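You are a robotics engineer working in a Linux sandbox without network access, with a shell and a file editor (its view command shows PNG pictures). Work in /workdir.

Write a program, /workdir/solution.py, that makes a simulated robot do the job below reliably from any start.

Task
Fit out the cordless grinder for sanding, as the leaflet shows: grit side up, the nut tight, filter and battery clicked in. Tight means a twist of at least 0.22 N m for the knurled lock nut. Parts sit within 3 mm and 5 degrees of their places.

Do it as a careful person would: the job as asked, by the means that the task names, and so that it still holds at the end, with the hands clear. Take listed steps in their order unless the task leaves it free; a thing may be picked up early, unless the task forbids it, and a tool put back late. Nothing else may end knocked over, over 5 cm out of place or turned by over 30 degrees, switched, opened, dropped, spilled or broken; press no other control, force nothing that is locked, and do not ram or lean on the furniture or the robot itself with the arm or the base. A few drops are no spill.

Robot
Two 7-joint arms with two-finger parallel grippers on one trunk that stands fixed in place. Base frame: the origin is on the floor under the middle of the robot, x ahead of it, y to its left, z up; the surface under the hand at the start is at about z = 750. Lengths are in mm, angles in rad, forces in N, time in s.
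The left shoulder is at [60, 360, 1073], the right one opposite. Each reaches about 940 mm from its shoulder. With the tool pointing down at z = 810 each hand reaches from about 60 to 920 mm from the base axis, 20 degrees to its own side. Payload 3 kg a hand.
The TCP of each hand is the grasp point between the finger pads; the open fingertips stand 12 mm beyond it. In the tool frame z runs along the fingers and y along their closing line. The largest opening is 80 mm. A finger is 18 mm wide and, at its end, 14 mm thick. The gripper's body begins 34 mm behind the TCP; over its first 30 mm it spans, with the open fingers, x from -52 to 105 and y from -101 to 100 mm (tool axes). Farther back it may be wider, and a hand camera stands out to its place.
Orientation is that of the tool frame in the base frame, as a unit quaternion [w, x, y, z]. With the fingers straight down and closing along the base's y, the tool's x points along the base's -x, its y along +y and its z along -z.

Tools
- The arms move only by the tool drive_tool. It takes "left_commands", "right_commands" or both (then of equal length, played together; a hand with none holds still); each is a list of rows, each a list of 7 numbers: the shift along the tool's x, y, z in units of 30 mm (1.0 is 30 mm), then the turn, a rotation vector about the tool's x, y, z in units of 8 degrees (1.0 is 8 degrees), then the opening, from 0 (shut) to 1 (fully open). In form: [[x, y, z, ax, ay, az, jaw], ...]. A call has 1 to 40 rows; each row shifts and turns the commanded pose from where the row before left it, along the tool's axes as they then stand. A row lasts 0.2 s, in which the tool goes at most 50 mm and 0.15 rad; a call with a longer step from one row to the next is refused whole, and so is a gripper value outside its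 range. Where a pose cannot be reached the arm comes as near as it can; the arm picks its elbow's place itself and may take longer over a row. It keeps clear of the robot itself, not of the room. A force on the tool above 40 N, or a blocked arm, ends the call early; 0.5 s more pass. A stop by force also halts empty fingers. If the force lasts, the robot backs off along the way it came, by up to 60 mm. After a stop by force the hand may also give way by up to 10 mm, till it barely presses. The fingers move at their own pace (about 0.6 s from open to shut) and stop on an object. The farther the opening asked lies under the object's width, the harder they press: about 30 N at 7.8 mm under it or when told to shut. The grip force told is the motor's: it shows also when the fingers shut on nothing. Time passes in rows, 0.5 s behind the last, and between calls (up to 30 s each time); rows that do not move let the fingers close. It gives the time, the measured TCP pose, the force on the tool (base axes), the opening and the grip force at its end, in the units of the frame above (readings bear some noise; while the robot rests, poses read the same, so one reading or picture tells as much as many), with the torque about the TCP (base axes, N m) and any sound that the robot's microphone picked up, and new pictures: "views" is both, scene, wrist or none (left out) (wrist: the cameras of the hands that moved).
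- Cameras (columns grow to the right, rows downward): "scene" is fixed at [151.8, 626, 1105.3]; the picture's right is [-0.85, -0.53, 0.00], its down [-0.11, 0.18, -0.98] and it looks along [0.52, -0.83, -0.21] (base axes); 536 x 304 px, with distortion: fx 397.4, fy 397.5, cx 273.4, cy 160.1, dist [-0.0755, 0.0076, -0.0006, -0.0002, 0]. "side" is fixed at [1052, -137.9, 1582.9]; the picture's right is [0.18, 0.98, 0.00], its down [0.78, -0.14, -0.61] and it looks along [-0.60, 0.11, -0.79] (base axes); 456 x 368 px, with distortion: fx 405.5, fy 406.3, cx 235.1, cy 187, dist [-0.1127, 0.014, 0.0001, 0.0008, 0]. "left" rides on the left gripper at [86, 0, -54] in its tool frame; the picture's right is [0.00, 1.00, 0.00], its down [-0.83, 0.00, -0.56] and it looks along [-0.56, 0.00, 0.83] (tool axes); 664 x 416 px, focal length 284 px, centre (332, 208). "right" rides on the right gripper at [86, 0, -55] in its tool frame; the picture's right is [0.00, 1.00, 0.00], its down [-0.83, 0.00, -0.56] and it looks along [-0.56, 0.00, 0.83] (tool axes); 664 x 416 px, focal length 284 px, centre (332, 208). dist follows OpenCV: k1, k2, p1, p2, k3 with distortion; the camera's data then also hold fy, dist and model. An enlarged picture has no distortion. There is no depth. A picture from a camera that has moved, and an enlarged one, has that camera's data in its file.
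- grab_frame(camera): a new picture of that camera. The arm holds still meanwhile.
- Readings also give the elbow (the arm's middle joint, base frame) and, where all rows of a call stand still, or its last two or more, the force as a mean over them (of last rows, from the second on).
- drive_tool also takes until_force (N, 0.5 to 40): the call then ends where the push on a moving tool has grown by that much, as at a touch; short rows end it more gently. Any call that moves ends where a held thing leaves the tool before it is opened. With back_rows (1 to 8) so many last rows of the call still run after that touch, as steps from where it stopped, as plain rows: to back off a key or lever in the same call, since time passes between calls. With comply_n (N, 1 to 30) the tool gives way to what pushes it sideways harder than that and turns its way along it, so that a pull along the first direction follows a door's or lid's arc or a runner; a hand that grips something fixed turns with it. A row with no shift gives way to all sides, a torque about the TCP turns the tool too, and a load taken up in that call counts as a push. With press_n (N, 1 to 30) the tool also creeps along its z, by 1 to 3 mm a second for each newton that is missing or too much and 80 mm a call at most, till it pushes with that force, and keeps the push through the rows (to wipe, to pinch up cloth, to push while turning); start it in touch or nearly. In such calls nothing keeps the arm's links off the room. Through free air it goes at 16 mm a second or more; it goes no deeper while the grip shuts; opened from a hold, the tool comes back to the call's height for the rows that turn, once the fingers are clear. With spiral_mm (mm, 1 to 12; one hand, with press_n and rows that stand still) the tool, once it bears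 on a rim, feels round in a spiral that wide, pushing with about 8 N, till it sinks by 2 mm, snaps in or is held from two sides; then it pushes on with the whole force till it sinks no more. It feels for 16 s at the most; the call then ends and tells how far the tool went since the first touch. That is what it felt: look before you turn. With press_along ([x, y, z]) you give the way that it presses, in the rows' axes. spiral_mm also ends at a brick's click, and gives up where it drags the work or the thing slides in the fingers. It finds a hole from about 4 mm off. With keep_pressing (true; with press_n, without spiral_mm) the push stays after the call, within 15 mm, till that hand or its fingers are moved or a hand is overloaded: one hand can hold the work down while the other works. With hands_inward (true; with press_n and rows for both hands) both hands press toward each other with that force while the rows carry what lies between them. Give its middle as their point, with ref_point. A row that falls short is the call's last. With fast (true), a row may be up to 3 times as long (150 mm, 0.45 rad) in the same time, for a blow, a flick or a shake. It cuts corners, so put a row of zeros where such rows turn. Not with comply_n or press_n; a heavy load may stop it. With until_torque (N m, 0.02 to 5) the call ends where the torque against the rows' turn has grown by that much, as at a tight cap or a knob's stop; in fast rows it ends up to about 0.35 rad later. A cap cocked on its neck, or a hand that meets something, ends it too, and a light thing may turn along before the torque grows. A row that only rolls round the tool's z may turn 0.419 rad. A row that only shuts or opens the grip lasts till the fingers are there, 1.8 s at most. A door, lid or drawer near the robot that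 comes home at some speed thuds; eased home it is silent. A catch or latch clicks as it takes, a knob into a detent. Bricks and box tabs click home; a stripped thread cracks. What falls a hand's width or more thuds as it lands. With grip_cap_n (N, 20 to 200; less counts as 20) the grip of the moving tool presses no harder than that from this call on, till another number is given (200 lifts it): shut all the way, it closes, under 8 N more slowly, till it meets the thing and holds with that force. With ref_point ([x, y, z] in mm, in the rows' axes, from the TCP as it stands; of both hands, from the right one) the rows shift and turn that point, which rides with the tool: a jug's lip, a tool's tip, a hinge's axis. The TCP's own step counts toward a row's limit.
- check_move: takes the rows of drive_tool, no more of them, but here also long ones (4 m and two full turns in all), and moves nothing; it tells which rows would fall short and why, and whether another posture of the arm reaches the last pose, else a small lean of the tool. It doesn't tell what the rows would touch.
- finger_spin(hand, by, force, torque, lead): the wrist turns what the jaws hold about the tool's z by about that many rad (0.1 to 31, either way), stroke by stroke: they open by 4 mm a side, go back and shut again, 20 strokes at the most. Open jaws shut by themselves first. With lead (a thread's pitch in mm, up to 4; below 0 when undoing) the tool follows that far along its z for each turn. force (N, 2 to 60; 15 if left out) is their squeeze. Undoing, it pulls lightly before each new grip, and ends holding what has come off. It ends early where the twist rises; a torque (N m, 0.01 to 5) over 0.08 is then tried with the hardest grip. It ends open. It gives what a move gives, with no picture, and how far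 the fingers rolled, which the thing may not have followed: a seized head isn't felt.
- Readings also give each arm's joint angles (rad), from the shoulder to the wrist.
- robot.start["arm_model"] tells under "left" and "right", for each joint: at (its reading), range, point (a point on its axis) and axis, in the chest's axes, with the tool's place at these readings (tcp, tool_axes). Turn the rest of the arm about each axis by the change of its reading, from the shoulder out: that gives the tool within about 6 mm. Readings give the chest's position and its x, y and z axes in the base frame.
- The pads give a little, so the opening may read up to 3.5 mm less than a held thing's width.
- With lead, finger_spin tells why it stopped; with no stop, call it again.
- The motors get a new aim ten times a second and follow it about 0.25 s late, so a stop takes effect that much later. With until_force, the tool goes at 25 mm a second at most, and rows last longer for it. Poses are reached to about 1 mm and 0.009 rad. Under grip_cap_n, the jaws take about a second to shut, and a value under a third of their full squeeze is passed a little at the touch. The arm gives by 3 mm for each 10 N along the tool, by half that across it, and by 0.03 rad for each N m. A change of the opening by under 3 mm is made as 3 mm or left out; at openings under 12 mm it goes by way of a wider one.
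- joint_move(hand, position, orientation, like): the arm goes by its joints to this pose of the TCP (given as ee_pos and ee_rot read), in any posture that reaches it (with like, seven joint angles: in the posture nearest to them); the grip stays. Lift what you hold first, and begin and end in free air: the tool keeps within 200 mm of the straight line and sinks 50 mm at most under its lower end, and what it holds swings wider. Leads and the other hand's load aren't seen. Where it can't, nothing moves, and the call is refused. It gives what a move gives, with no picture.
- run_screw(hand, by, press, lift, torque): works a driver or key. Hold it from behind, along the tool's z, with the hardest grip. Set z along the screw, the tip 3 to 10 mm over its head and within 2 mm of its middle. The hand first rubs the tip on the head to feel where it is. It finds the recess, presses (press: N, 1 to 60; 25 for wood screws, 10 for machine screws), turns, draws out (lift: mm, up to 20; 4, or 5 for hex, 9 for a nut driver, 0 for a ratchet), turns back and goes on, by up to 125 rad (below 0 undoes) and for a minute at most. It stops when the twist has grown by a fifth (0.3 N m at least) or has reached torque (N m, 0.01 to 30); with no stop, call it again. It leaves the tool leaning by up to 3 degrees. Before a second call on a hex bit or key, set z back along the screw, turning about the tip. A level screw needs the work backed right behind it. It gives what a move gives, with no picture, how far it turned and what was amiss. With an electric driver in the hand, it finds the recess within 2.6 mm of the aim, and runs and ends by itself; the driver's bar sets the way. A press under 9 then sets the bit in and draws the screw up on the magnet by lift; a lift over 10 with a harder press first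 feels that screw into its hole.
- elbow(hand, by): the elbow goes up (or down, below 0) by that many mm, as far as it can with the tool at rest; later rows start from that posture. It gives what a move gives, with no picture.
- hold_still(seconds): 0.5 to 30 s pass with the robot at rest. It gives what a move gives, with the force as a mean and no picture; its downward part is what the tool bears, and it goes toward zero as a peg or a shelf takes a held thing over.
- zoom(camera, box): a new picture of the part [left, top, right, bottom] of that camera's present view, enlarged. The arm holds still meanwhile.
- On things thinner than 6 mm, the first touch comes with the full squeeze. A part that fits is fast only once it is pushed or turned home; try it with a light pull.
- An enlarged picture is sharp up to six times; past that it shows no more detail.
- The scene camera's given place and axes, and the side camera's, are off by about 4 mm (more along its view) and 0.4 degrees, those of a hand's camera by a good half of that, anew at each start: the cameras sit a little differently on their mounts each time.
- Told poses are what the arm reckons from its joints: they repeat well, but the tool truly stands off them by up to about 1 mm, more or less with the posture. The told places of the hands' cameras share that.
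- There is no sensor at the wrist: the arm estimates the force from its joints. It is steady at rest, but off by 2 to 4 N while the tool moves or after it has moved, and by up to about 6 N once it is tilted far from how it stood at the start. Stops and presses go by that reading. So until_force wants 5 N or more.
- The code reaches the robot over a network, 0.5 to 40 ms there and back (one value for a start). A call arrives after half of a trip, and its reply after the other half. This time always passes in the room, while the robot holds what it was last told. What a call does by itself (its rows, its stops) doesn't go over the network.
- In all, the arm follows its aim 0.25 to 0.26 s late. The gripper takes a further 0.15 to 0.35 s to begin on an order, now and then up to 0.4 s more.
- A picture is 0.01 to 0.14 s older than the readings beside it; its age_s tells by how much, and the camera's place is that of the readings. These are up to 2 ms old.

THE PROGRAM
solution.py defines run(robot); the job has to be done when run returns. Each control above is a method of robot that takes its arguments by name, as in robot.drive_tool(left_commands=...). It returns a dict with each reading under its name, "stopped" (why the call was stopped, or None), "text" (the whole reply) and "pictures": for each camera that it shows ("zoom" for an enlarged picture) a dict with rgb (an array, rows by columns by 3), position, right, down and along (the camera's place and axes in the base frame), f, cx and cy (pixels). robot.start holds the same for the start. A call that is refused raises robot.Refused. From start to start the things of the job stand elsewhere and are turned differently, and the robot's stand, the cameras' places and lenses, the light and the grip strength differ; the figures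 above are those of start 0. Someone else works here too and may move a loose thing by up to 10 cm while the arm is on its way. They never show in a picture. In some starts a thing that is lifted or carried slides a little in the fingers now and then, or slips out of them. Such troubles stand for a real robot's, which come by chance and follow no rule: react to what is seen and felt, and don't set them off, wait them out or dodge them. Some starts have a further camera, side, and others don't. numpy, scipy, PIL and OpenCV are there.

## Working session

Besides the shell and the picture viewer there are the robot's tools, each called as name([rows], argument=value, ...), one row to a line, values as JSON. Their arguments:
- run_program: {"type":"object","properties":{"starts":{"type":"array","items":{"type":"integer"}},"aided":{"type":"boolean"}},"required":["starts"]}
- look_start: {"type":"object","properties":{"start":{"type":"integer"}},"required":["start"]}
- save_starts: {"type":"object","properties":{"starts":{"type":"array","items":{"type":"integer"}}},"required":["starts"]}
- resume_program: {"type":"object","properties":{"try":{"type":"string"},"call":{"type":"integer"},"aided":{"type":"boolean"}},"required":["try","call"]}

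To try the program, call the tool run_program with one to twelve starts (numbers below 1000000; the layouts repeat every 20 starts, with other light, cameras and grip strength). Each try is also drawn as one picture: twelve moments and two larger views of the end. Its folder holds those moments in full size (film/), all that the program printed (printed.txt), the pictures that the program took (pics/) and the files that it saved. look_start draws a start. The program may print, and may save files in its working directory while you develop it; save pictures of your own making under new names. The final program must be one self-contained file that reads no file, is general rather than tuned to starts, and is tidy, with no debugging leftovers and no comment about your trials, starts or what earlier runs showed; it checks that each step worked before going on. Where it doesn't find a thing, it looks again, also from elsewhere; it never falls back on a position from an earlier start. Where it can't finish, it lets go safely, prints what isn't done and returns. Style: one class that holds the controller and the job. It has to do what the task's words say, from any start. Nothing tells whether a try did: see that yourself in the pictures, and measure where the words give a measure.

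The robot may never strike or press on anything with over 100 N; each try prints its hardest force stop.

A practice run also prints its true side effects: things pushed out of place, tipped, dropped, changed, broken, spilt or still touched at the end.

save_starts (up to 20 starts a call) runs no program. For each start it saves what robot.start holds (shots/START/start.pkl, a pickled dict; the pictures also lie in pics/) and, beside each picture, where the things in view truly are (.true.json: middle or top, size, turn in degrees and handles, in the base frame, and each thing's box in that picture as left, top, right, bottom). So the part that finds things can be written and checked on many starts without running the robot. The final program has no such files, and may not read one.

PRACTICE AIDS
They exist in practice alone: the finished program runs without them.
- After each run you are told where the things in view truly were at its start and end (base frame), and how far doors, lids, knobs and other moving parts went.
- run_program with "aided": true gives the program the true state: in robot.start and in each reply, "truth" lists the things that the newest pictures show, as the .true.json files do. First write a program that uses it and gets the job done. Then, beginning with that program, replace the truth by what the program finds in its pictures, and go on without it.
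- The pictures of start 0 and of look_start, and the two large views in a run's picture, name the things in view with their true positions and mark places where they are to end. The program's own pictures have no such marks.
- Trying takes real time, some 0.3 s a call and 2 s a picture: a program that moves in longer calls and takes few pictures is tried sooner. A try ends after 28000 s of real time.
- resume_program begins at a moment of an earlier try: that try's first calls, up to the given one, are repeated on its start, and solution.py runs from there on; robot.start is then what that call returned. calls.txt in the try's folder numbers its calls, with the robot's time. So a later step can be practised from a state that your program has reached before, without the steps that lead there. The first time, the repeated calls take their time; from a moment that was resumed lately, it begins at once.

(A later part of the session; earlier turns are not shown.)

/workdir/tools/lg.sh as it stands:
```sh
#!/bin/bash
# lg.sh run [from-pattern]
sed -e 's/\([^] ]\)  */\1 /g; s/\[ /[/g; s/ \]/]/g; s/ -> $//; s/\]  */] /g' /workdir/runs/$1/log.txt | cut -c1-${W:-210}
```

```bash
cd /workdir && ls . src dev tools runs && W=220 tools/lg.sh 011_start13 | tail -70
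```

```text
.:
dev
pics
runs
shots
solution.py
src
start0
tools

dev:
base.py
e1.py
e2.py
e3.py
e4.py
e5.py
m_a.py
m_b.py
m_collect.py
m_survey.py
wrap.py

runs:
002_start0
004_start13
005_start0
006_start13
007_start12
008_start0
008_start1
008_start2
008_start3
008_start4
008_start5
008_start6
008_start7
008_start8
008_start9
009_start10
009_start11
009_start12
009_start13
009_start14
009_start15
009_start16
009_start17
009_start18
009_start19
010_start0
010_start14
011_start13

src:
a_geom.py
b_models.py
c_vision.py
d_plan.py
e_job.py

tools:
build.sh
core.py
grid.py
lg.sh
measure.py
mont.py
ortho.py
t_find.py
t_kit.py
t_mount.py
t_spots.py
truth.py
[0] set_up -> (8s)
[1] * left [539.8 190. 1110.3] F [-0.4 0.5 1.7] o 80.0 
[4] * right [539.6 -190.2 1110.5] F [0.4 -1.8 -1.6] o 80.0 
[6] survey [guard] -> (13s)
[6] look_at [20. 370. 0.] -> view (6s)
[6] travel <[400. -380. 1150.] [0. 180. 0.]>
[8] travel <[603.1 290.2 1006.5] [-0. -161. -0.]>
[10] sight_kit -> moved [-0.22 -0.93 0.98] kit <[606.1 -80.5 768.2] [0.1 -0. 0.]>
[11] take_stock view [guard] -> (7s)
[11] sight fibre disc <[110. 45. 36.] [0. 0. 0.]> -> <[108.8 46.9 35.9] [-0.1 -0.1 -2.1]> m0.93 n172
[12] search guard view -> <[104.3 310.4 -0.4] [-0.2 -0.1 0.]> (6s)
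[17] fetch guard -> <[0. 0. 72.] [0. 0. 0.]> (14s)
[17] plan_fitting guard -> {hand=left grip={pose=<[-0. 55. 26.3] [0. 180. 0.]> width=4 cost=0.00 fits=True} target=<[0. 0. 72.] [0. 0. 0.]>}
[17] take guard {hand=left grip={pose=<[-0. 55. 26.3] [0. 180. 0.]> width=4 cost=0.00 fits=True} target=<[0. 0. 72.] [0. 0. 0.]>} -> (14s)
[17] travel <[710. 285.2 839.3] [-0.1 179.9 -0.3]>
[19] sight_kit -> moved [0. 0. 0.] kit <[606.1 -80.5 768.2] [0.1 -0. 0.]>
[20] sight guard <[104.3 310.4 -0.4] [-0.2 -0.1 0.]> -> <[104.5 310. -0.5] [-0.2 -0.1 0.]> m0.95 n400
[22] * left [104.7 365.2 70.2] F [-0.3 -0.8 -0.1] o 18.1 
[23] * left {'until_force': 9} [104.5 364.9 26.3] F [-0.4 0.6 2.] o 18.1 
[24] * left [104.4 364.9 26.4] F [-0.2 -1.1 1.5] o 4.2 
[25] sight_held -> in hand <[0.4 -55.7 26.5] [-0.5 -179.7 0.6]> at <[104.1 309.4 24.6] [0. -0. 0.2]> m0.94
[26] lower guard <[0. 0. 72.] [0. 0. 0.]> 2 -> (27s)
[26] travel <[606.6 -24.7 896.5] [0.5 179.7 -0.5]> -> (14s)
[31] sight_held -> in hand <[0.2 -55.7 27.2] [-0.4 -179.6 1.]> at <[-0.6 -0.5 101.8] [0.3 0. -0.4]> m0.95
[32] sight_kit view -> moved [-1.07 0.68 -0.05] kit <[605.1 -79.9 768.3] [-0. -0.1 -0.]>
[33] line_up <[0. 0. 72.] [0. 0. 0.]> 16
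[34] sight_held -> in hand <[0.5 -55.5 26.7] [-0.5 -179.7 0.8]> at <[0. 0.1 87.4] [-0.1 -0. 0.2]> m0.96
[35] sight_kit view -> moved [-0.39 0.01 -0.09] kit <[604.7 -79.9 768.2] [-0. -0.1 -0.]>
[38] * left {'until_force': 7} [1. 55.4 98.4] F [1.4 -1. 2.6] o 4.2 
[38] sight_held -> in hand <[0.6 -55.3 26.8] [-0.3 -179.5 0.6]> at <[0.4 -0.2 72.2] [-0.2 0.2 0.]> m0.95
[39] height_over <[0. 0. 72.] [0. 0. 0.]> -> 0.22
[40] sight_held -> in hand <[0.5 -55.4 26.8] [-0.5 -179.6 0.5]> at <[0.5 -0. 72.2] [-0.2 0.2 0.1]> m0.95
[42] * left [1.1 55.8 98.2] F [-0.4 1.2 7.4] o 4.2 
[42] sight_held -> in hand <[0.4 -55.4 26.5] [-0.5 -179.6 0.3]> at <[0.6 0.1 72.3] [-0.5 0.1 0.]> m0.94
[44] * left [1.3 56.4 97.7] F [-1.8 4.7 14.1] o 4.4 
[44] sight_held -> in hand <[0.6 -55.8 26.] [-0.4 -179.6 -0.8]> at <[0.6 0.1 72.7] [-1.5 0.1 -0.1]> m0.95
[46] * left [1.9 58.2 94.8] F [-5.3 12.9 19.9] o 5.5 
[46] sight_held -> in hand <[1.2 -57.9 21.] [0.3 -178.7 -7.7]> at <[0.4 0.1 74.5] [-5.6 1.1 -0.5]> m0.64
[48] * left [2.7 58.3 91.4] F [-5.1 20.7 25.4] o 6.7 
[48] sight_held -> in hand <[2.3 -58. 16.4] [2. -176.8 -11.9]> at <[0.7 0.1 75.7] [-8.4 2.6 -1.]> m0.68
[50] * left [0.9 54.7 94.5] F [0.5 16.4 15.9] o 4.4 
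[50] sight_held -> in hand <[0.4 -57.2 21.6] [0.3 -176.5 -8.4]> at <[1. -2.4 72.8] [-5.3 2.2 -0.2]> m0.65
[51] release -> (12s)
[52] * left [0.4 54.8 94.5] F [0.8 -0.4 -0.2] o 18.2 
[54] sight_kit -> moved [0.17 -0.46 -0.09] kit <[605. -80.4 768.1] [-0. -0.1 0.]>
[55] sight guard <[0. 0. 72.] [0. 0. 0.]> [4,4,4,4] -> <[0.5 0.4 77.4] [-12.9 -0. 0.8]> m0.96 n365
[57] * left [-0.9 55.1 139.2] F [0.3 -1.2 -0.7] o 0.0 
[57] travel <[604.8 -107.4 894.1] [127.2 127.3 0.1]> -> (5s)
[63] * left {'until_force': 28} [0.8 -28.4 94.5] F [0.3 -1.2 13.9] o 0.0 
[64] * left {'until_force': 28} [1.1 -28.4 94.5] F [-0.4 -0.4 17.6] o 0.0 
[64] sight guard <[0. 0. 72.] [0. 0. 0.]> [4,4,4,4] -> <[0.7 0.3 72.1] [0.1 0. 1.2]> m0.93 n401
[67] sight guard <[0. 0. 72.] [0. 0. 0.]> [4,4,4,4] -> <[0.5 1. 77.4] [-13.1 0.9 0.8]> m0.96 n419
[68] travel <[560. 100. 1100.] [0. 155. 0.]> -> (7s)
[74] * left [-44. 180.6 331.6] F [-0.5 0.1 0.1] o 80.0 
[78] real 161 s, in calls 145
```

```bash
cd /workdir && cat src/a_geom.py src/b_models.py
```

```text
"""Fit out a cordless grinder for sanding: guard, flange, pad, disc, nut, filter, battery.

Things are small solid models.  Their edges are fitted to the pictures of the hand
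cameras to find them, and their volumes are used to plan grips that touch nothing else.
Poses are 4 x 4 matrices; lengths are in mm and angles in degrees.
"""
import itertools
import re
from types import SimpleNamespace as Record

import cv2
import numpy as np
from scipy.spatial.transform import Rotation

# ---------------------------------------------------------------- poses

X, Y, Z = np.eye(3)


def unit(v):
    return v / np.maximum(np.linalg.norm(v, axis=-1, keepdims=True), 1e-9)


def frame(origin=(0, 0, 0), axes=np.eye(3)):
    pose = np.eye(4)
    pose[:3, :3], pose[:3, 3] = axes, origin
    return pose


def turn(axis, degrees):
    return frame(axes=Rotation.from_rotvec(np.radians(degrees) * np.asarray(axis)).as_matrix())


def inverse(pose):
    return frame(-pose[:3, 3] @ pose[:3, :3], pose[:3, :3].T)


def apply(pose, points):
    return np.asarray(points, float) @ pose[:3, :3].T + pose[:3, 3]


def about(point, motion):
    """The motion with its turn taken about the point."""
    return frame(point) @ motion @ frame(-np.asarray(point, float))


def rotvec(pose):
    return Rotation.from_matrix(pose[:3, :3]).as_rotvec(degrees=True)


def angle(a, b):
    return float(np.degrees(np.arccos(np.clip(unit(a) @ unit(b), -1, 1))))


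def swing(a, b):
    """The shortest turn that takes direction a to direction b."""
    return turn(unit(np.cross(a, b) + 1e-8 * np.cross(a, (1, 2, 3))), angle(a, b))


def gap(a, b):
    """Distance and angle between two poses."""
    return np.linalg.norm(a[:3, 3] - b[:3, 3]), np.linalg.norm(rotvec(inverse(a) @ b))


def blend(a, b, share):
    return frame(share * (b[:3, 3] - a[:3, 3])) @ a @ turn(rotvec(inverse(a) @ b), share)


def subdivide(poses, step, turn_step):
    """The poses after the first, with more in between where a step would be too long."""
    path = []
    for a, b in zip(poses, poses[1:]):
        way, sweep = gap(a, b)
        count = max(1, int(np.ceil(max(way / step, sweep / turn_step))))
        path += [blend(a, b, (i + 1) / count) for i in range(count)]
    return path


# ---------------------------------------------------------------- solids

def box(x, y, z, bevel=0.0, drawn=True):
    """A box; a single number stands for a span to both sides.  Only drawn solids have edges."""
    spans = np.array([(-s, s) if np.isscalar(s) else s for s in (x, y, z)], float)
    half = (spans[:, 1] - spans[:, 0]) / 2
    return Record(centre=spans.mean(1), half=half, radii=None, bevel=bevel, drawn=drawn)


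def ring(radii, z, at=(0, 0), arc=180, bevel=0.0, drawn=True):
    """An upright cylinder or tube that spans arc degrees to both sides of +y."""
    inner, outer = (-radii, radii) if np.isscalar(radii) else radii
    return Record(centre=np.array([*at, np.mean(z)]), radii=(inner, outer), arc=np.radians(arc),
                  half=np.array([outer, outer, (z[1] - z[0]) / 2]), bevel=bevel, drawn=drawn)


def mirrored(solid, axis=0):
    twin = Record(**vars(solid))
    twin.centre = solid.centre * np.where(np.arange(3) == axis, -1, 1)
    return [solid, twin]


def distance(solid, points):
    """Signed distance of points from a solid."""
    x, y, z = (points[..., i] - solid.centre[i] for i in range(3))
    if solid.radii is None:
        a, b = np.abs(x) - solid.half[0], np.abs(y) - solid.half[1]
    else:
        radius = np.hypot(x, y)
        a, b = np.maximum(solid.radii[0] - radius, radius - solid.radii[1]), -99.0
        if solid.arc < 3.1:
            b = radius * np.sin(np.clip(np.abs(np.arctan2(x, y)) - solid.arc, -1.57, 1.57))
    a, b, c = a + solid.bevel, b + solid.bevel, np.abs(z) - solid.half[2] + solid.bevel
    outside = np.sqrt(np.maximum(a, 0) ** 2 + np.maximum(b, 0) ** 2 + np.maximum(c, 0) ** 2)
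    return outside + np.minimum(np.maximum(np.maximum(a, b), c), 0) - solid.bevel


def hidden(solids, eye, points):
    """Which points the solids hide from the eye."""
    length = np.linalg.norm(eye - points, axis=1)
    rays = (eye - points) / length[:, None] + 1e-9
    result = np.zeros(len(points), bool)
    for solid in solids:
        offset = points - solid.centre
        nearest = offset - np.minimum((offset * rays).sum(1), 0)[:, None] * rays
        pick = np.flatnonzero(~result & ((nearest ** 2).sum(1) < solid.half @ solid.half))
        if not len(pick):
            continue
        o, d = offset[pick], rays[pick]
        axes = (0, 1, 2) if solid.radii is None else (2,)
        cuts = [(side * solid.half[i] - o[:, i]) / d[:, i] for i in axes for side in (-1, 1)]
        for radius in solid.radii or ():
            a, b = (d[:, :2] ** 2).sum(1), (o[:, :2] * d[:, :2]).sum(1)
            root = np.sqrt(np.maximum(b * b - a * ((o[:, :2] ** 2).sum(1) - radius ** 2), 0))
            cuts += [(-b - root) / a, (-b + root) / a]
        cuts = np.sort(np.clip(cuts, 0, length[pick]), axis=0)
        between = points[pick] + (cuts[1:] + cuts[:-1])[..., None] / 2 * d
        result[pick] = (distance(solid, between) < -0.25).any(0)
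    return result


def spread(low, high, spacing):
    """Evenly spaced values inside a span."""
    count = max(1, int(round((high - low) / spacing)))
    return low + (np.arange(count) + 0.5) * (high - low) / count


def edge_samples(solid, spacing):
    """Rows of: a point on an edge, the normals of the two faces there, the edge's radius."""
    rows, half = [], solid.half
    if solid.radii is None:
        for i, s, t in itertools.product(range(3), (-1, 1), (-1, 1)):
            along, one, two = np.roll(np.eye(3), -i, axis=0) * [[1], [s], [t]]
            reach = half[i] - solid.bevel
            if reach > 1:
                rows += [(a * along + half * (one + two), one, two)
                         for a in spread(-reach, reach, max(spacing, reach / 25))]
    else:
        for radius, side in zip(solid.radii, (-1, 1)):
            for a in spread(-solid.arc, solid.arc, min(spacing / radius, 0.4)) if radius > 0 else ():
                out = np.array([np.sin(a), np.cos(a), 0])
                rows += [(radius * out + s * half[2] * Z, side * out, s * Z) for s in (-1, 1)]
        for end in (-1, 1) if solid.arc < 3.1 else ():
            out = np.array([end * np.sin(solid.arc), np.cos(solid.arc), 0])
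            face = end * np.cross(out, Z)
            for radius, s in zip(solid.radii, (-1, 1)):
                rows += [(radius * out + z * Z, face, s * out) for z in spread(-half[2], half[2], spacing)]
                rows += [(r * out + s * half[2] * Z, face, s * Z) for r in spread(*solid.radii, spacing)]
    return np.array([[*(solid.centre + p), *one, *two, solid.bevel] for p, one, two in rows])


def surface_samples(solid, spacing):
    """Points all over a solid's surface."""
    def steps(low, high, size):
        return np.linspace(low, high, int(np.ceil((high - low) / size)) + 1)
    if solid.radii is None:
        grid = np.stack(np.meshgrid(*[steps(-h, h, spacing) for h in solid.half]), -1).reshape(-1, 3)
        grid = grid[(np.abs(grid) > solid.half - 1e-6).any(1)]
        core = np.clip(grid, solid.bevel - solid.half, solid.half - solid.bevel)
        return solid.centre + core + solid.bevel * unit(grid - core)
    points = solid.centre + np.array([
        (r * np.sin(a), r * np.cos(a), z) for r in steps(max(solid.radii[0], 1), solid.radii[1], spacing)
        for a in steps(-solid.arc, solid.arc, spacing / r) for z in steps(-solid.half[2], solid.half[2], spacing)])
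    return points[distance(solid, points) > -0.01]


def shape(solids, spacing=2.5, rough=0.5, **traits):
    """A thing made of solids, whose true edges lie within rough of the model's."""
    drawn = [solid for solid in solids if solid.drawn]
    skin = np.vstack([surface_samples(s, max(6.0, s.half.max() / 10)) for s in solids])
    barrels = [[*(s.centre + z * Z), side * s.radii[1]] for s in drawn if s.radii and s.arc > 3.1 for side in (-1, 1)
               for z in spread(s.bevel - s.half[2], s.half[2] - s.bevel, min(spacing, 2))]
    return Record(solids=solids, skin=skin, middle=(skin.min(0) + skin.max(0)) / 2, rough=rough,
                  edges=np.vstack([edge_samples(s, spacing) for s in drawn]),
                  barrels=np.reshape(barrels, (-1, 4)), **traits)


def outline(edges, eye):
    """For the edges that face the eye: point, outward normal across the view, whether on the rim."""
    point, one, two, bevel = edges[:, :3], edges[:, 3:6], edges[:, 6:9], edges[:, 9:]
    sight = unit(eye - point)
    first, second = (one * sight).sum(1) > 0, (two * sight).sum(1) > 0
    across, rim = np.cross(np.cross(one, two), sight), first ^ second
    keep = (rim | (first & (bevel[:, 0] < 3))) & (np.linalg.norm(across, axis=1) > 0.3)
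    across = unit(across) * np.where((across * (one + two)).sum(1) < 0, -1, 1)[:, None]
    point = point + bevel * (np.where(rim[:, None], across, unit(one + two)) - one - two)
    return point[keep], across[keep], rim[keep]


def barrel_outline(barrels, eye):
    """The same for the sides of upright cylinders, from rows of a point on the axis and a signed radius."""
    sight, radius = (eye - barrels[:, :3]) * (1, 1, 0), np.abs(barrels[:, 3:])
    toward = np.minimum(radius / (np.linalg.norm(sight, axis=1, keepdims=True) + 1e-9), 1)
    across = toward * unit(sight) + np.sign(barrels[:, 3:]) * np.sqrt(1 - toward ** 2) * np.cross(Z, unit(sight))
    point = barrels[:, :3] + radius * across
    keep = (toward[:, 0] < 1) & (np.abs(unit(eye - point)[:, 2]) < 0.9)
    return point[keep], across[keep], keep[keep]


# ---------------------------------------------------------------- the things of the job

def tint(hue, saturation, value=(0.08, 9)):
    """A test for pixels of a colour, on white-balanced HSV."""
    def test(hsv):
        h, s, v = np.moveaxis(hsv, -1, 0)
        return (((h - hue[0]) % 360 <= hue[1] - hue[0]) & (s >= saturation[0]) & (s <= saturation[1])
                & (v >= value[0]) & (v <= value[1]))
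    return test


def grey(value):
    green, plain = tint((75, 175), (0.065, 1), (0.2, 9)), tint((0, 360), (0, 0.33), value)
    return lambda hsv: plain(hsv) & ~green(hsv)


# The kit's frame: on the board's top under the spindle, y along the grinder to its battery, z up.
BENCH_Z = 750
BOARD = box((-130, 360), (-205, 395), (-18, 0), 0.5)
DISC_POST, PAD_POST = np.array([110, 45, 36]), np.array([110, 180, 28])
SPINDLE_TOP = 119
KIT = shape([
    BOARD,
    ring(4.75, (84, SPINDLE_TOP), bevel=0.7), ring(20, (70, 84), bevel=2.5), ring(29, (66, 71.7), bevel=1),
    box(3.5, (-25, -19), (70, 82), 0.7),                                             # key
    ring(31, (12, 66), bevel=5, drawn=False), box(27, (0, 56), (14, 69), 9, drawn=False),
    box(27.9, (38, 200), (14, 70), 9), box(7.1, (81, 119), (69, 70.3)),              # body, label
    box((-33, -27), (80, 108), (34, 52), drawn=False),                               # switch
    box(17.7, (123, 127), (68, 72.7), 1.5), box(17.7, (173, 177), (68, 72.7), 1.5),  # filter's ribs
    box(29, (189.8, 200.2), (11, 72), 2), box(28.9, (198, 250), (10, 16), 1),        # battery's seat
    *mirrored(box((15.6, 26), (199, 207), (16, 68), 0.8)),
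    *mirrored(box((29.6, 44), (-4, 29.6), (0, 44), 0.5)),                            # cradle
    *mirrored(box((29.6, 44), (175, 199), (0, 44), 0.5)),
    box(20, (-46, -32.8), (0, 52), 0.5), box(24, (250.8, 262), (0, 15), 0.5),
    ring(12.9, (0, 36), DISC_POST[:2]), ring(4, (36, 43), DISC_POST[:2], drawn=False),
    ring(12.9, (0, 28), PAD_POST[:2]), ring(4, (28, 36), PAD_POST[:2], drawn=False),
    box((83, 127), (340, 360), (0, 7.5), 0.5),                                       # guard's rest
], spacing=4)
PURPLE = tint((262, 345), (0.11, 1), (0.15, 9))
PURPLE_MIDDLE = np.array([0, 110, 60])
LEAFLET = shape([box((0, 120), 210, (0, 328))], spacing=50)
LEAFLET_POSE = frame((163, 95, 2)) @ turn(Y, 35)

# Edges of a finger as its hand's camera sees them; y counts from the face of the pad.
FINGER_EDGES = np.array([
    [(8.75, 9.6, -4.5), (8.75, 9.6, 8.5)], [(8.75, 14.55, -4.5), (8.75, 14.55, 8.5)],
    [(8.2, 0.5, 10.45), (8.2, 13.5, 10.45)], [(-8.75, 0.5, -5.3), (-8.75, 7.5, -5.3)],
    [(8, 8.45, -5.3), (-8, 8.45, -5.3)], [(8.75, 16.3, -6), (8.75, 25, -19)],
    [(-8.75, 0, -4.8), (-8.75, 0, 1)]])


def finger_solids(opening, margin=0.0):
    """The two fingers in the tool frame."""
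    side = opening / 2
    return [*mirrored(box(8.8 + margin, (side - margin, side + 14.6 + margin), (-5.5 - margin, 12 + margin)), 1),
            *mirrored(box(10 + margin, (side + 8, side + 21 + margin), (-15, -5)), 1),
            *mirrored(box(10.5 + margin, (side + 12, side + 26.5 + margin), (-36, -14)), 1)]


# The rest of the hand: body, wrist, counterweight, camera and its bracket.
HAND = Record(solids=[
    box(21, 101, (-95, -34), 5), box(28, 99, (-160, -85), 8), ring(34, (-112, -80)), ring(46, (-190, -108)),
    box((-52, -21), 17, (-83, -46)), box((68, 105), 15, (-84, -46), 8), box((21, 70), 7, (-98, -64))])
HAND_SKIN = np.vstack([surface_samples(solid, 6 if solid.centre[2] > -70 else 14) for solid in HAND.solids])
FINGER_SKIN = np.vstack([surface_samples(solid, 5) for solid in finger_solids(0.01)])
CAMERA = frame((86, 0, -54.5), np.column_stack([Y, (-0.827, 0, -0.562), (-0.562, 0, 0.827)]))
DOWN = turn(Y, 180)
TIP, HEEL = 12.3, -5.3  # where a finger's pad ends and begins along the tool's z


def grips(point, yaws, tilts, width, cost=0.0, fitting_tilt=45):
    """Grips in a part's frame whose fingertips reach down to a point, tilted about the closing line.

    Those tilted by more than fitting_tilt only serve to set the part down for another grip.
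    """
    found = []
    for yaw, tilt in itertools.product(yaws, tilts):
        share = np.clip(tilt / 45, -1, 1)
        rise = 8.8 * (1 - abs(share)) * abs(np.sin(np.radians(tilt)))
        pose = frame(point + rise * Z) @ turn(Z, yaw) @ DOWN @ turn(Y, tilt) @ frame((8.8 * share, 0, -TIP))
        found.append(Record(pose=pose, width=width, cost=cost + abs(tilt) / 10, fits=abs(tilt) <= fitting_tilt))
    return found


# rests: how a part lies on a flat top; leans: how it may tip over the board's edge;
# period: the turn about its z after which it looks the same (0 for round parts);
# seat: its place in the kit's frame; entry: how far above that it first meets the grinder.
FLAT = [np.eye(4)]
ANY_FACE = [turn(X, a) for a in (0, 90, 180, 270)] + [turn(Y, 90), turn(Y, -90)]
ALL_ROUND, TILTS = range(0, 360, 15), range(-45, 46, 15)
ORANGE = tint((15, 36), (0.42, 1), (0.15, 9))
GUARD = shape(
    [ring((20.5, 23.9), (0, 9.8), arc=166.7), ring((23.8, 54.1), (8, 9.5), arc=90),
     ring((54.1, 56), (8, 33.6), arc=90)],
    name="guard", colour=grey((0, 0.78)), rests=FLAT + [turn(X, -13)], leans=(12, 24), period=360,
    seat=frame((0, 0, 72)), entry=12,
    grips=[grip for yaw in range(-60, 61, 20) for grip in
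           grips(apply(turn(Z, yaw), (0, 55, 14)), (yaw, yaw + 180), (-20, 0, 20), 4, abs(yaw) / 40)])
FLANGE = shape(
    [ring((5.2, 15), (-4.5, 4.5), bevel=0.8)], 1.5,
    name="flange", colour=tint((39, 66), (0.15, 1)), rests=FLAT, leans=(40, 52, 64, 76), period=0,
    seat=frame((0, 0, 88.5)), entry=35, grips=grips(-3.3 * Z, ALL_ROUND, TILTS, 30, fitting_tilt=0))
PAD = shape(
    [ring((5.2, 49.9), (10, 14), bevel=0.8), ring((5.2, 20), (0, 10.5), drawn=False)],
    name="backing pad", colour=grey((0, 0.95)), rests=FLAT, leans=(12, 24), period=0,
    seat=frame((0, 0, 93)), entry=26, rim=(10, 14))
DISC = shape(
    [ring((5.6, 49.9), (0, 1.5))],
    name="fibre disc", colour=tint((-10, 24), (0.15, 0.8)), rests=FLAT, leans=(12, 24), period=0,
    seat=frame((0, 0, 107)), entry=12, rim=(0, 1.5))
NUT = shape(
    [ring((5.3, 17.4), (-6, 6), bevel=0.3)], 1.5, rough=1.1,
    name="lock nut", colour=grey((0.1, 9)), rests=FLAT, leans=(30, 42, 54, 66), period=0,
    seat=frame((0, 0, 114.5)), entry=10.5, grips=grips(-4.3 * Z, ALL_ROUND, TILTS, 36, fitting_tilt=0))
FILTER = shape(
    [box(32, 22, (34.5, 36.5), 0.5), *mirrored(box((29.7, 32), 22, (0, 36), 0.5)), box(4, 15, (35, 49), 1.2)],
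    name="filter", colour=ORANGE, rests=ANY_FACE, leans=(20,), period=180,
    seat=frame((0, 150, 35.5)), entry=32, grips=grips(37.7 * Z, (-90, 90), TILTS, 8, fitting_tilt=30))
BATTERY = shape(
    [box(28, 21, 38, 1.5), box(15, (-27, -18), (-38, 14), 1.5), box(13, (20, 21.2), (17, 31))],
    name="battery", colour=grey((0, 0.78)), rests=ANY_FACE, leans=(11, 22), period=360,
    button=np.array([(x, 21.6, z) for x in (-9, 0, 9) for z in (21, 24, 27)]),
    seat=frame((0, 228.5, 54)), entry=56,
    grips=(grips(10 * Z, (-90, 90), range(-75, 76, 15), 56, fitting_tilt=0)
           + grips(15.5 * Z, (0, 180), range(-75, 76, 15), 43, 2, fitting_tilt=-1)))
PARTS = [GUARD, FLANGE, PAD, DISC, NUT, FILTER, BATTERY]
```

```bash
cd /workdir && cat src/c_vision.py src/d_plan.py
```

```text
# ---------------------------------------------------------------- pictures

def make_view(picture, tool, opening, mount=np.eye(4), white=200.0):
    """A picture with its camera; mount is how far the camera truly stands off its told pose."""
    told = frame(picture["position"], np.column_stack([picture[k] for k in ("right", "down", "along")]))
    camera = told @ mount
    rgb = np.asarray(picture["rgb"], np.float32)
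    tone = cv2.GaussianBlur(np.sqrt(rgb + 10), (0, 0), 0.8)
    hsv = cv2.cvtColor(cv2.GaussianBlur(rgb / np.float32(white), (0, 0), 1.2), cv2.COLOR_RGB2HSV)
    return Record(rgb=rgb, tone=tone, hsv=hsv, camera=camera, eye=camera[:3, 3], f=picture["f"],
                  centre=np.array([picture["cx"], picture["cy"]]) - 0.5, size=np.array(rgb.shape[1::-1]),
                  grain=max(0.05, np.percentile(np.linalg.norm(np.diff(tone, axis=1), axis=2), 40)),
                  tool=tool, opening=opening)


def project(view, points):
    """Pixels of points, and the mm that one pixel spans there."""
    local = (points - view.eye) @ view.camera[:3, :3]
    scale = np.maximum(local[..., 2], 1.0) / view.f
    return local[..., :2] / scale[..., None] + view.centre, scale


def in_sight(view, points, things):
    """Which points lie in the picture with no finger and none of the (shape, pose) things before them."""
    pixels, _ = project(view, points)
    seen = ((pixels > 4) & (pixels < view.size - 5)).all(1)
    for solids, pose in [(finger_solids(view.opening, 1.0), view.tool)] + [(s.solids, p) for s, p in things]:
        back = inverse(pose)
        seen[seen] = ~hidden(solids, apply(back, view.eye), apply(back, points[seen]))
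    return seen


def sample(image, pixels):
    grid = pixels.astype(np.float32).reshape(len(pixels), -1, 2)
    values = cv2.remap(image, grid, None, cv2.INTER_LINEAR, borderMode=cv2.BORDER_REPLICATE)
    return values.reshape(pixels.shape[:-1] + image.shape[2:])


def picture_normals(view, across):
    """Normals in the picture of the edges whose planes of sight have these normals."""
    return unit((across @ view.camera[:3, :3])[..., :2])


def match_edges(view, points, across, reach):
    """For each model edge point, the plane of sight of the picture's edge within reach, and its strength."""
    pixels, scale = project(view, points)
    normal = picture_normals(view, across)
    span = np.maximum(reach / scale, 2.0)
    step = 0.5 if span.max() < 12 else 1.0
    steps = step * np.arange(-int(span.max() / step) - 3, int(span.max() / step) + 4)
    line = pixels[:, None] + steps[:, None] * normal[:, None]
    along = (normal[:, ::-1] * (1, -1))[:, None]
    profile = np.mean([sample(view.tone, line + k * along) for k in (-2.4, -1.2, 0, 1.2, 2.4)], 0)
    slope = np.linalg.norm(np.gradient(profile, step, axis=1), axis=2) / view.grain
    before, here, after = slope[:, :-2], slope[:, 1:-1], slope[:, 2:]
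    off = steps[1:-1] / span[:, None]
    merit = (here >= before) * (here > after) * (np.abs(off) < 1) * here / (here + 6) * np.exp(-off ** 2)
    pick = np.arange(len(points)), merit.argmax(1)
    bend = np.minimum(before[pick] - 2 * here[pick] + after[pick], -1e-6)
    shift = steps[1:-1][pick[1]] + step * np.clip(0.5 * (before[pick] - after[pick]) / bend, -0.5, 0.5)
    place = ((pixels - view.centre) * normal).sum(1) + shift
    planes = unit(np.column_stack([normal, -place / view.f])) @ view.camera[:3, :3].T
    return planes, np.clip((here[pick] - slope.min(1) - 0.8) / 2.5, 0, 1) * (merit[pick] > 0), scale


def visible_edges(thing, pose, view, others):
    eye = apply(inverse(pose), view.eye)
    points, across, rim = map(np.concatenate, zip(outline(thing.edges, eye), barrel_outline(thing.barrels, eye)))
    points, across = apply(pose, points), across @ pose[:3, :3].T
    seen = in_sight(view, points, [(thing, pose)] + others)
    return points[seen], across[seen], rim[seen]


def fit(thing, pose, views, others, slack, reaches=(4, 2.5, 1.5, 1, 0.7), edges=visible_edges, axes=np.eye(3)):
    """Refine a pose so that the thing's edges lie on those in the views.

    slack is how far the pose is expected to be off: along the three axes and about them.
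    Gives the pose, the share of the visible edges that were met, and how many were visible.
    """
    both = np.kron(np.eye(2), axes)
    firmness = both / np.r_[slack[:3], np.radians(slack[3:])] ** 2 @ both.T
    moved = np.zeros(6)
    for reach in reaches:
        found = []
        for view in views:
            points, across, rim = edges(thing, pose, view, others)
            if len(points):
                planes, strength, scale = match_edges(view, points, across, reach)
                found.append((apply(inverse(pose), points), planes, planes @ view.eye,
                              strength, scale, np.where(rim, 1.0, 0.4)))
        if not found:
            return Record(pose=pose, support=0.0, count=0)
        points, planes, levels, strength, scale, worth = map(np.concatenate, zip(*found))
        for _ in range(4):
            middle, placed = apply(pose, thing.middle), apply(pose, points)
            miss = (placed * planes).sum(1) - levels
            weight = strength * worth / (0.2 + 2 * scale ** 2)
            weight /= (1 + (miss / np.maximum(reach / 2.5, scale)) ** 2) ** 2
            slope = np.hstack([planes, np.cross(placed - middle, planes)])
            step = -np.linalg.solve(slope.T * weight @ slope + firmness, slope.T * weight @ miss + firmness @ moved)
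            pose = frame(step[:3]) @ about(middle, turn(step[3:], np.degrees(1))) @ pose
            moved += step
    met = np.sqrt(strength) * np.exp(-(miss / (thing.rough + scale)) ** 2)
    return Record(pose=pose, support=float(met @ worth / worth.sum()), count=len(met))


def edge_distances(view):
    """For each of eight edge directions, how many pixels each pixel lies from such an edge."""
    if not hasattr(view, "distances"):
        dx, dy = (cv2.Sobel(view.tone, -1, *order) / (8 * view.grain) for order in ((1, 0), (0, 1)))
        xx, xy, yy = (cv2.GaussianBlur((a * b).sum(2), (0, 0), 0.6) for a, b in ((dx, dx), (dx, dy), (dy, dy)))
        direction = np.arctan2(2 * xy, xx - yy) / 2
        strength = 20 * np.sqrt(np.hypot(xx - yy, 2 * xy))
        strength = np.maximum(strength - cv2.medianBlur(np.uint8(np.minimum(strength, 255)), 11), 0)
        edges = cv2.Canny((strength * np.cos(direction)).astype(np.int16),
                          (strength * np.sin(direction)).astype(np.int16), 20, 50, L2gradient=True) > 0
        view.distances = np.array([
            cv2.distanceTransform(np.uint8(~(edges & (np.cos(2 * direction - k * np.pi / 4) > 0.7))), cv2.DIST_L2, 3)
            for k in range(8)])
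        view.distances[:, [0, -1]] = view.distances[:, :, [0, -1]] = 99
    return view.distances


def edge_scores(view, edges, shifts, tolerance, most=90):
    """How well the model's edges lie on the picture's for each shift of them, from 0 to 1."""
    points, across, rim = (column[::len(column) // most + 1] for column in edges)
    if not len(points):
        return np.zeros(len(shifts))
    normal = picture_normals(view, across)
    kind = np.round(np.arctan2(normal[:, 1], normal[:, 0]) * 8 / np.pi).astype(int) % 8
    pixels, scale = project(view, points + shifts[:, None])
    column, row = np.moveaxis(np.clip(pixels + 0.5, 0, view.size - 1).astype(int), -1, 0)
    miss = np.minimum(edge_distances(view)[kind, row, column], 99) * scale
    worth = np.where(rim, 1.0, 0.5)
    return np.exp(-(miss / (tolerance + 0.5 * scale)) ** 2) @ worth / worth.sum()


def grid(reach, step, height=0):
    """Shifts on a square grid, on several levels if a height is given."""
    side, levels = np.arange(-reach, reach + 0.01, step), np.arange(-height, height + 0.01, step)
    return np.stack(np.meshgrid(side, side, levels), -1).reshape(-1, 3)


def finger_edges(_thing, pose, view, _others):
    ends = FINGER_EDGES + view.opening / 2 * Y
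    ends = apply(pose, np.vstack([ends, ends * (1, -1, 1)]))
    points = np.vstack([np.linspace(a, b, 16) for a, b in ends])
    across = unit(np.cross(np.repeat(ends[:, 1] - ends[:, 0], 16, axis=0), view.eye - points))
    return points, across, np.ones(len(points), bool)


def find_mount(view):
    """How far a hand's camera stands off its told pose, from where it sees the open fingers."""
    shifts = grid(8, 0.8, 8) @ view.tool[:3, :3].T
    scores = edge_scores(view, finger_edges(None, view.tool, view, None), shifts, 0.6)
    found = fit(Record(middle=np.zeros(3), rough=0.5), frame(shifts[scores.argmax()]) @ view.tool, [view], None,
                (3, 3, 3, 0.2, 0.2, 0.2), (1.2, 0.8, 0.6), finger_edges)
    return inverse(view.camera) @ view.tool @ inverse(found.pose) @ view.camera, found.support


def white_of(view):
    """The colour that the pale bench has in this view."""
    pixels = view.rgb[::3, ::3].reshape(-1, 3)
    low, high = np.percentile(pixels.min(1), (88, 98))
    return np.median(pixels[(pixels.min(1) >= low) & (pixels.min(1) <= high)], axis=0)


def colour_share(colour, points, views, others):
    """The share of the points in sight that show the colour, or None if none is in sight."""
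    hits = []
    for view in views:
        column, row = project(view, points[in_sight(view, points, others)])[0].round().astype(int).T
        hits += list(colour(view.hsv[row, column]))
    return float(np.mean(hits)) if hits else None


def contrast(thing, pose, view, others):
    """How much the thing's colour differs from that around it."""
    points, across, rim = visible_edges(thing, pose, view, others)
    inside = apply(pose, thing.skin)
    inside, around = inside[in_sight(view, inside, others)], (points + 4 * across)[rim]
    if not (len(inside) and len(around)):
        return 0.0
    inside, around = (sample(view.tone, project(view, group)[0]) for group in (inside, around))
    return np.median(np.linalg.norm(around - np.median(inside, axis=0), axis=1))


def share_in_sight(thing, pose, view, others):
    return in_sight(view, apply(pose, thing.skin), others).mean()


def rate(thing, found, views, others):
    """Add to a fit its merit: edges met, in the right colours."""
    found.merit = found.support * min(1.0, found.count / 30)
    if hasattr(thing, "colour"):
        share = colour_share(thing.colour, apply(found.pose, thing.skin), views, others) or 0
        found.merit *= min(1.0, 0.3 + 1.4 * share)
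        found.merit *= min(1.0, 0.5 + 0.8 * contrast(thing, found.pose, views[0], others))
    if hasattr(thing, "button"):
        facing = [v for v in views if angle(v.eye - found.pose[:3, 3], found.pose[:3, 1]) < 72]
        share = colour_share(ORANGE, apply(found.pose, thing.button), facing, others)
        found.merit *= 1.0 if share is None else 0.75 + 0.3 * share
    return found


def best_pose(thing, guesses, views, others, slack, tolerance, tries=6, axes=np.eye(3)):
    """Score (pose, shifts) guesses coarsely, refine the most promising ones and give the best."""
    stride = len(thing.edges) // 250 * 2 + 1
    sparse = Record(edges=thing.edges[::stride], barrels=thing.barrels[::stride], solids=thing.solids)
    ranked = []
    for pose, shifts in guesses:
        scores = sum(edge_scores(view, visible_edges(sparse, pose, view, []), shifts, tolerance) for view in views)
        for _ in range(3):
            peak = shifts[scores.argmax()]
            ranked.append((scores.max(), frame(peak) @ pose))
            scores[np.abs(shifts - peak).max(1) < 1.5 * tolerance] = 0
    ranked.sort(key=lambda entry: -entry[0])
    reaches = np.geomspace(1.6 * tolerance, 0.7, 6)
    fits = [fit(thing, pose, views, others, slack, reaches, axes=axes) for _, pose in ranked[:tries]]
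    return best(rate(thing, found, views, others) for found in fits)


def best(fits):
    return max(fits, key=lambda found: found.merit)


def polish(thing, found, views, others, slack, axes=np.eye(3)):
    """Try for a clearly better fit from poses that are turned a little either way."""
    for axis, degrees in 2 * list(itertools.product(axes.T[:3 if thing.period else 2], (-8, 8))):
        turned = about(apply(found.pose, thing.middle), turn(axis, degrees)) @ found.pose
        other = fit(thing, turned, views, others, slack, (5, 4, 3, 2, 1.5, 1, 0.7), axes=axes)
        if rate(thing, other, views, others).merit > found.merit + 0.03:
            found = other
    return found


def find_kit(views):
    """The kit's pose, searched about the largest purple patch."""
    patches = []
    for view in views:
        mask = cv2.morphologyEx(np.uint8(PURPLE(view.hsv)), cv2.MORPH_OPEN, np.ones((3, 3)))
        _, _, stats, middles = cv2.connectedComponentsWithStats(cv2.dilate(mask, np.ones((7, 7))))
        for area, pixel in zip(stats[1:, 4], middles[1:]):
            ray = view.camera[:3, :3] @ np.r_[(pixel - view.centre) / view.f, 1]
            patches.append((area, view.eye + ray * (BENCH_Z + 18 + PURPLE_MIDDLE[2] - view.eye[2]) / ray[2]))
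    if not patches:
        return Record(merit=0.0)
    place = max(patches, key=lambda patch: patch[0])[1]
    guesses = [(frame(place) @ turn(Z, yaw) @ frame(-PURPLE_MIDDLE), grid(48, 4, 4)) for yaw in range(0, 360, 4)]
    return best_pose(KIT, guesses, views, [], (10, 10, 10, 0.05, 0.05, 5), 4, tries=3)


def resting_guesses(thing, kit, spot, reach, step):
    """The ways in which a part can lie on the board or the bench near a spot of the kit's frame."""
    beyond = np.abs(spot[:2] - BOARD.centre[:2]) - BOARD.half[:2]
    outward = np.eye(3)[beyond.argmax()] * np.sign(spot - BOARD.centre)
    leans = (0,) + (thing.leans if abs(beyond.max()) < reach + np.ptp(thing.skin, axis=0).max() / 2 else ())
    yaws = range(0, 360, 15) if thing.period else (0,)
    skin = thing.skin[::len(thing.skin) // 300 * 2 + 1]
    for rest, yaw, lean in itertools.product(thing.rests, yaws, leans):
        pose = frame(spot * (1, 1, 0)) @ turn(np.cross(Z, outward), lean) @ turn(Z, yaw) @ rest @ frame(-thing.middle)
        points, shifts = apply(pose, skin), grid(reach, step)
        bearing = points if lean else spot[None]
        on_board = (np.abs(bearing[:, :2] + shifts[:, None, :2] - BOARD.centre[:2]) < BOARD.half[:2]).all(2)
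        shifts[:, 2] = (np.where(on_board, 0, -18) - points[:, 2]).max(1)
        yield kit @ pose, shifts @ kit[:3, :3].T


def likely_spots(thing, kit, view, others, most):
    """Spots of the kit's frame where the view shows the part's colour on nothing that is known."""
    cell, size = 4, np.ptp(thing.skin, axis=0)
    cells = np.stack(np.meshgrid(np.arange(-290, 230, cell), np.arange(-270, 550, cell), 0.0), -1)[:, :, 0]
    cells[..., 2] = size.min() / 2 - 18 * (distance(BOARD, cells) > 1)
    points = apply(kit, cells.reshape(-1, 3))
    shown = in_sight(view, points, others)
    column, row = project(view, points[shown])[0].round().astype(int).T
    near_edges = (edge_distances(view)[:, row, column] < 0.6 * size.max()).mean(0)
    plan = np.uint8(15 * sample(view.tone, project(view, apply(kit, cells))[0]))
    ground = cv2.medianBlur(plan, int(1.3 * size.max() / cell) * 2 + 1)
    chance = np.minimum(np.linalg.norm(np.float32(plan) - ground, axis=2) / 20, 1).ravel() ** 2 * shown
    chance[shown] *= thing.colour(view.hsv[row, column]) * near_edges ** 2
    chance = cv2.GaussianBlur(chance.reshape(cells.shape[:2]), (0, 0), size.max() / 4.5 / cell)
    chance /= 1 + (np.maximum(distance(BOARD, cells * (1, 1, 0)), 0) / 160) ** 2
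    spots = []
    while len(spots) < most and chance.max() > 0.05:
        spots.append(cells.reshape(-1, 3)[chance.argmax()])
        chance[np.abs(cells - spots[-1])[..., :2].max(-1) < 34] = 0
    return spots


def find_resting(thing, kit, spot, views, others, reach, tries=4):
    """The best pose of a part that lies within reach of a spot."""
    step = 2 if np.ptp(thing.skin) < 50 else 4
    guesses = resting_guesses(thing, kit, spot, reach, step)
    found = best_pose(thing, guesses, views, others, (5, 5, 1.5, 1, 1, 10), 0.75 * step, tries)
    if room(apply(found.pose, thing.skin), others) < -4 or share_in_sight(thing, found.pose, views[0], others) < 0.6:
        found.merit *= 0.5
    return found


# ---------------------------------------------------------------- room and reach

SIDES = {"left": 1, "right": -1}
REST_JOINTS = [0.0, -0.6, 0.0, 2.4, 0.0, 1.3, 0.0]
# The bench, and the room that the hand leaves to other people's things beside the board.
BENCH = Record(solids=[box((-500, 450), (-300, 1200), (-60, -18)), box((-130, 300), (532, 1200), (-18, 86)),
                       box((-110, 300), (660, 1200), (-18, 270))])
# Where to look for loose parts, and where on the board one may be set down.
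LOOKOUTS = [(20, 370, 0), (-20, -90, 0), (-60, 120, 0)]
SPARE_PLACES = [(-92, y, 0) for y in range(40, 350, 60)] + [(-30, 325, 0), (30, 325, 0), (90, 280, 0), (60, 260, 0)]
SURE, LIKELY = 0.82, 0.6   # merits of a fit: enough to find a part, enough to confirm a known one
STAND_OFF = 45             # how far behind a grip the hand stops to look
SPARE = 14                 # how much wider than a part the fingers open about it
FEELERS = [(0, 0, 0)] + [apply(turn(Z, 137.5 * k), 0.55 * np.sqrt(k) * X) for k in range(1, 12)]


def room(points, things, limit=25.0):
    """The least distance from the points to the (shape, pose) things, up to a limit."""
    for thing, pose in things:
        local = apply(inverse(pose), points)
        low, high = local.min(0), local.max(0)
        for solid in thing.solids:
            reach = solid.half + max(limit, 0)
            if (low < solid.centre + reach).all() and (high > solid.centre - reach).all():
                near = local[local[:, 2] < solid.centre[2] + reach[2]]
                limit = min(limit, distance(solid, near).min())
    return limit


def arm_posture(hand, tool):
    """Roughly where the wrist's joints and the elbow stand for a tool pose, and the wrist's angles."""
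    shoulder = np.array([60, 360 * SIDES[hand], 1073])
    along, wrist = tool[:3, 2], apply(tool, (0, 0, -207))
    joint = wrist
    for _ in range(3):
        span, line = np.linalg.norm(joint - shoulder), unit(joint - shoulder)
        ahead = np.clip((span ** 2 + 327 ** 2 - 393 ** 2) / (2 * span), -326, 326)
        elbow = shoulder + ahead * line + np.sqrt(327 ** 2 - ahead ** 2) * unit(Z - line[2] * line)
        back = unit(np.cross(along, np.cross(elbow - wrist, along)))
        joint = wrist + 88 * back
    roll = SIDES[hand] * np.degrees(np.arctan2(back @ tool[:3, 1], back @ tool[:3, 0]))
    return Record(span=np.linalg.norm(joint - shoulder), roll=(roll + 225) % 360 - 225,
                  bend=np.degrees(np.arctan2((elbow - joint) @ back, (joint - elbow) @ along)),
                  links=np.array([wrist, wrist - 35 * along, joint, joint + 65 * np.cross(along, back),
                                  0.7 * joint + 0.3 * elbow, 0.35 * joint + 0.65 * elbow, elbow]))


def strain(hand, tool):
    """How awkward a tool pose is for an arm; infinite where it is out of reach."""
    arm = arm_posture(hand, tool)
    if not (250 < arm.span < 712 and -195 < arm.roll < 105 and -15 < arm.bend < 165):
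        return np.inf
    return (max(0, arm.span - 660) / 10 + max(0, 25 - arm.bend) / 5
            + max(0, abs(arm.roll + 45) - 120) / 10 + abs(arm.roll) / 200)


def aim(target, way, lean, yaw):
    """The tool pose whose camera looks at a point from this far, leaning from straight down toward yaw."""
    upright = turn(Z, yaw) @ turn(Y, 34 - lean) @ DOWN
    return frame(target - apply(upright @ CAMERA, way * Z)) @ upright
```

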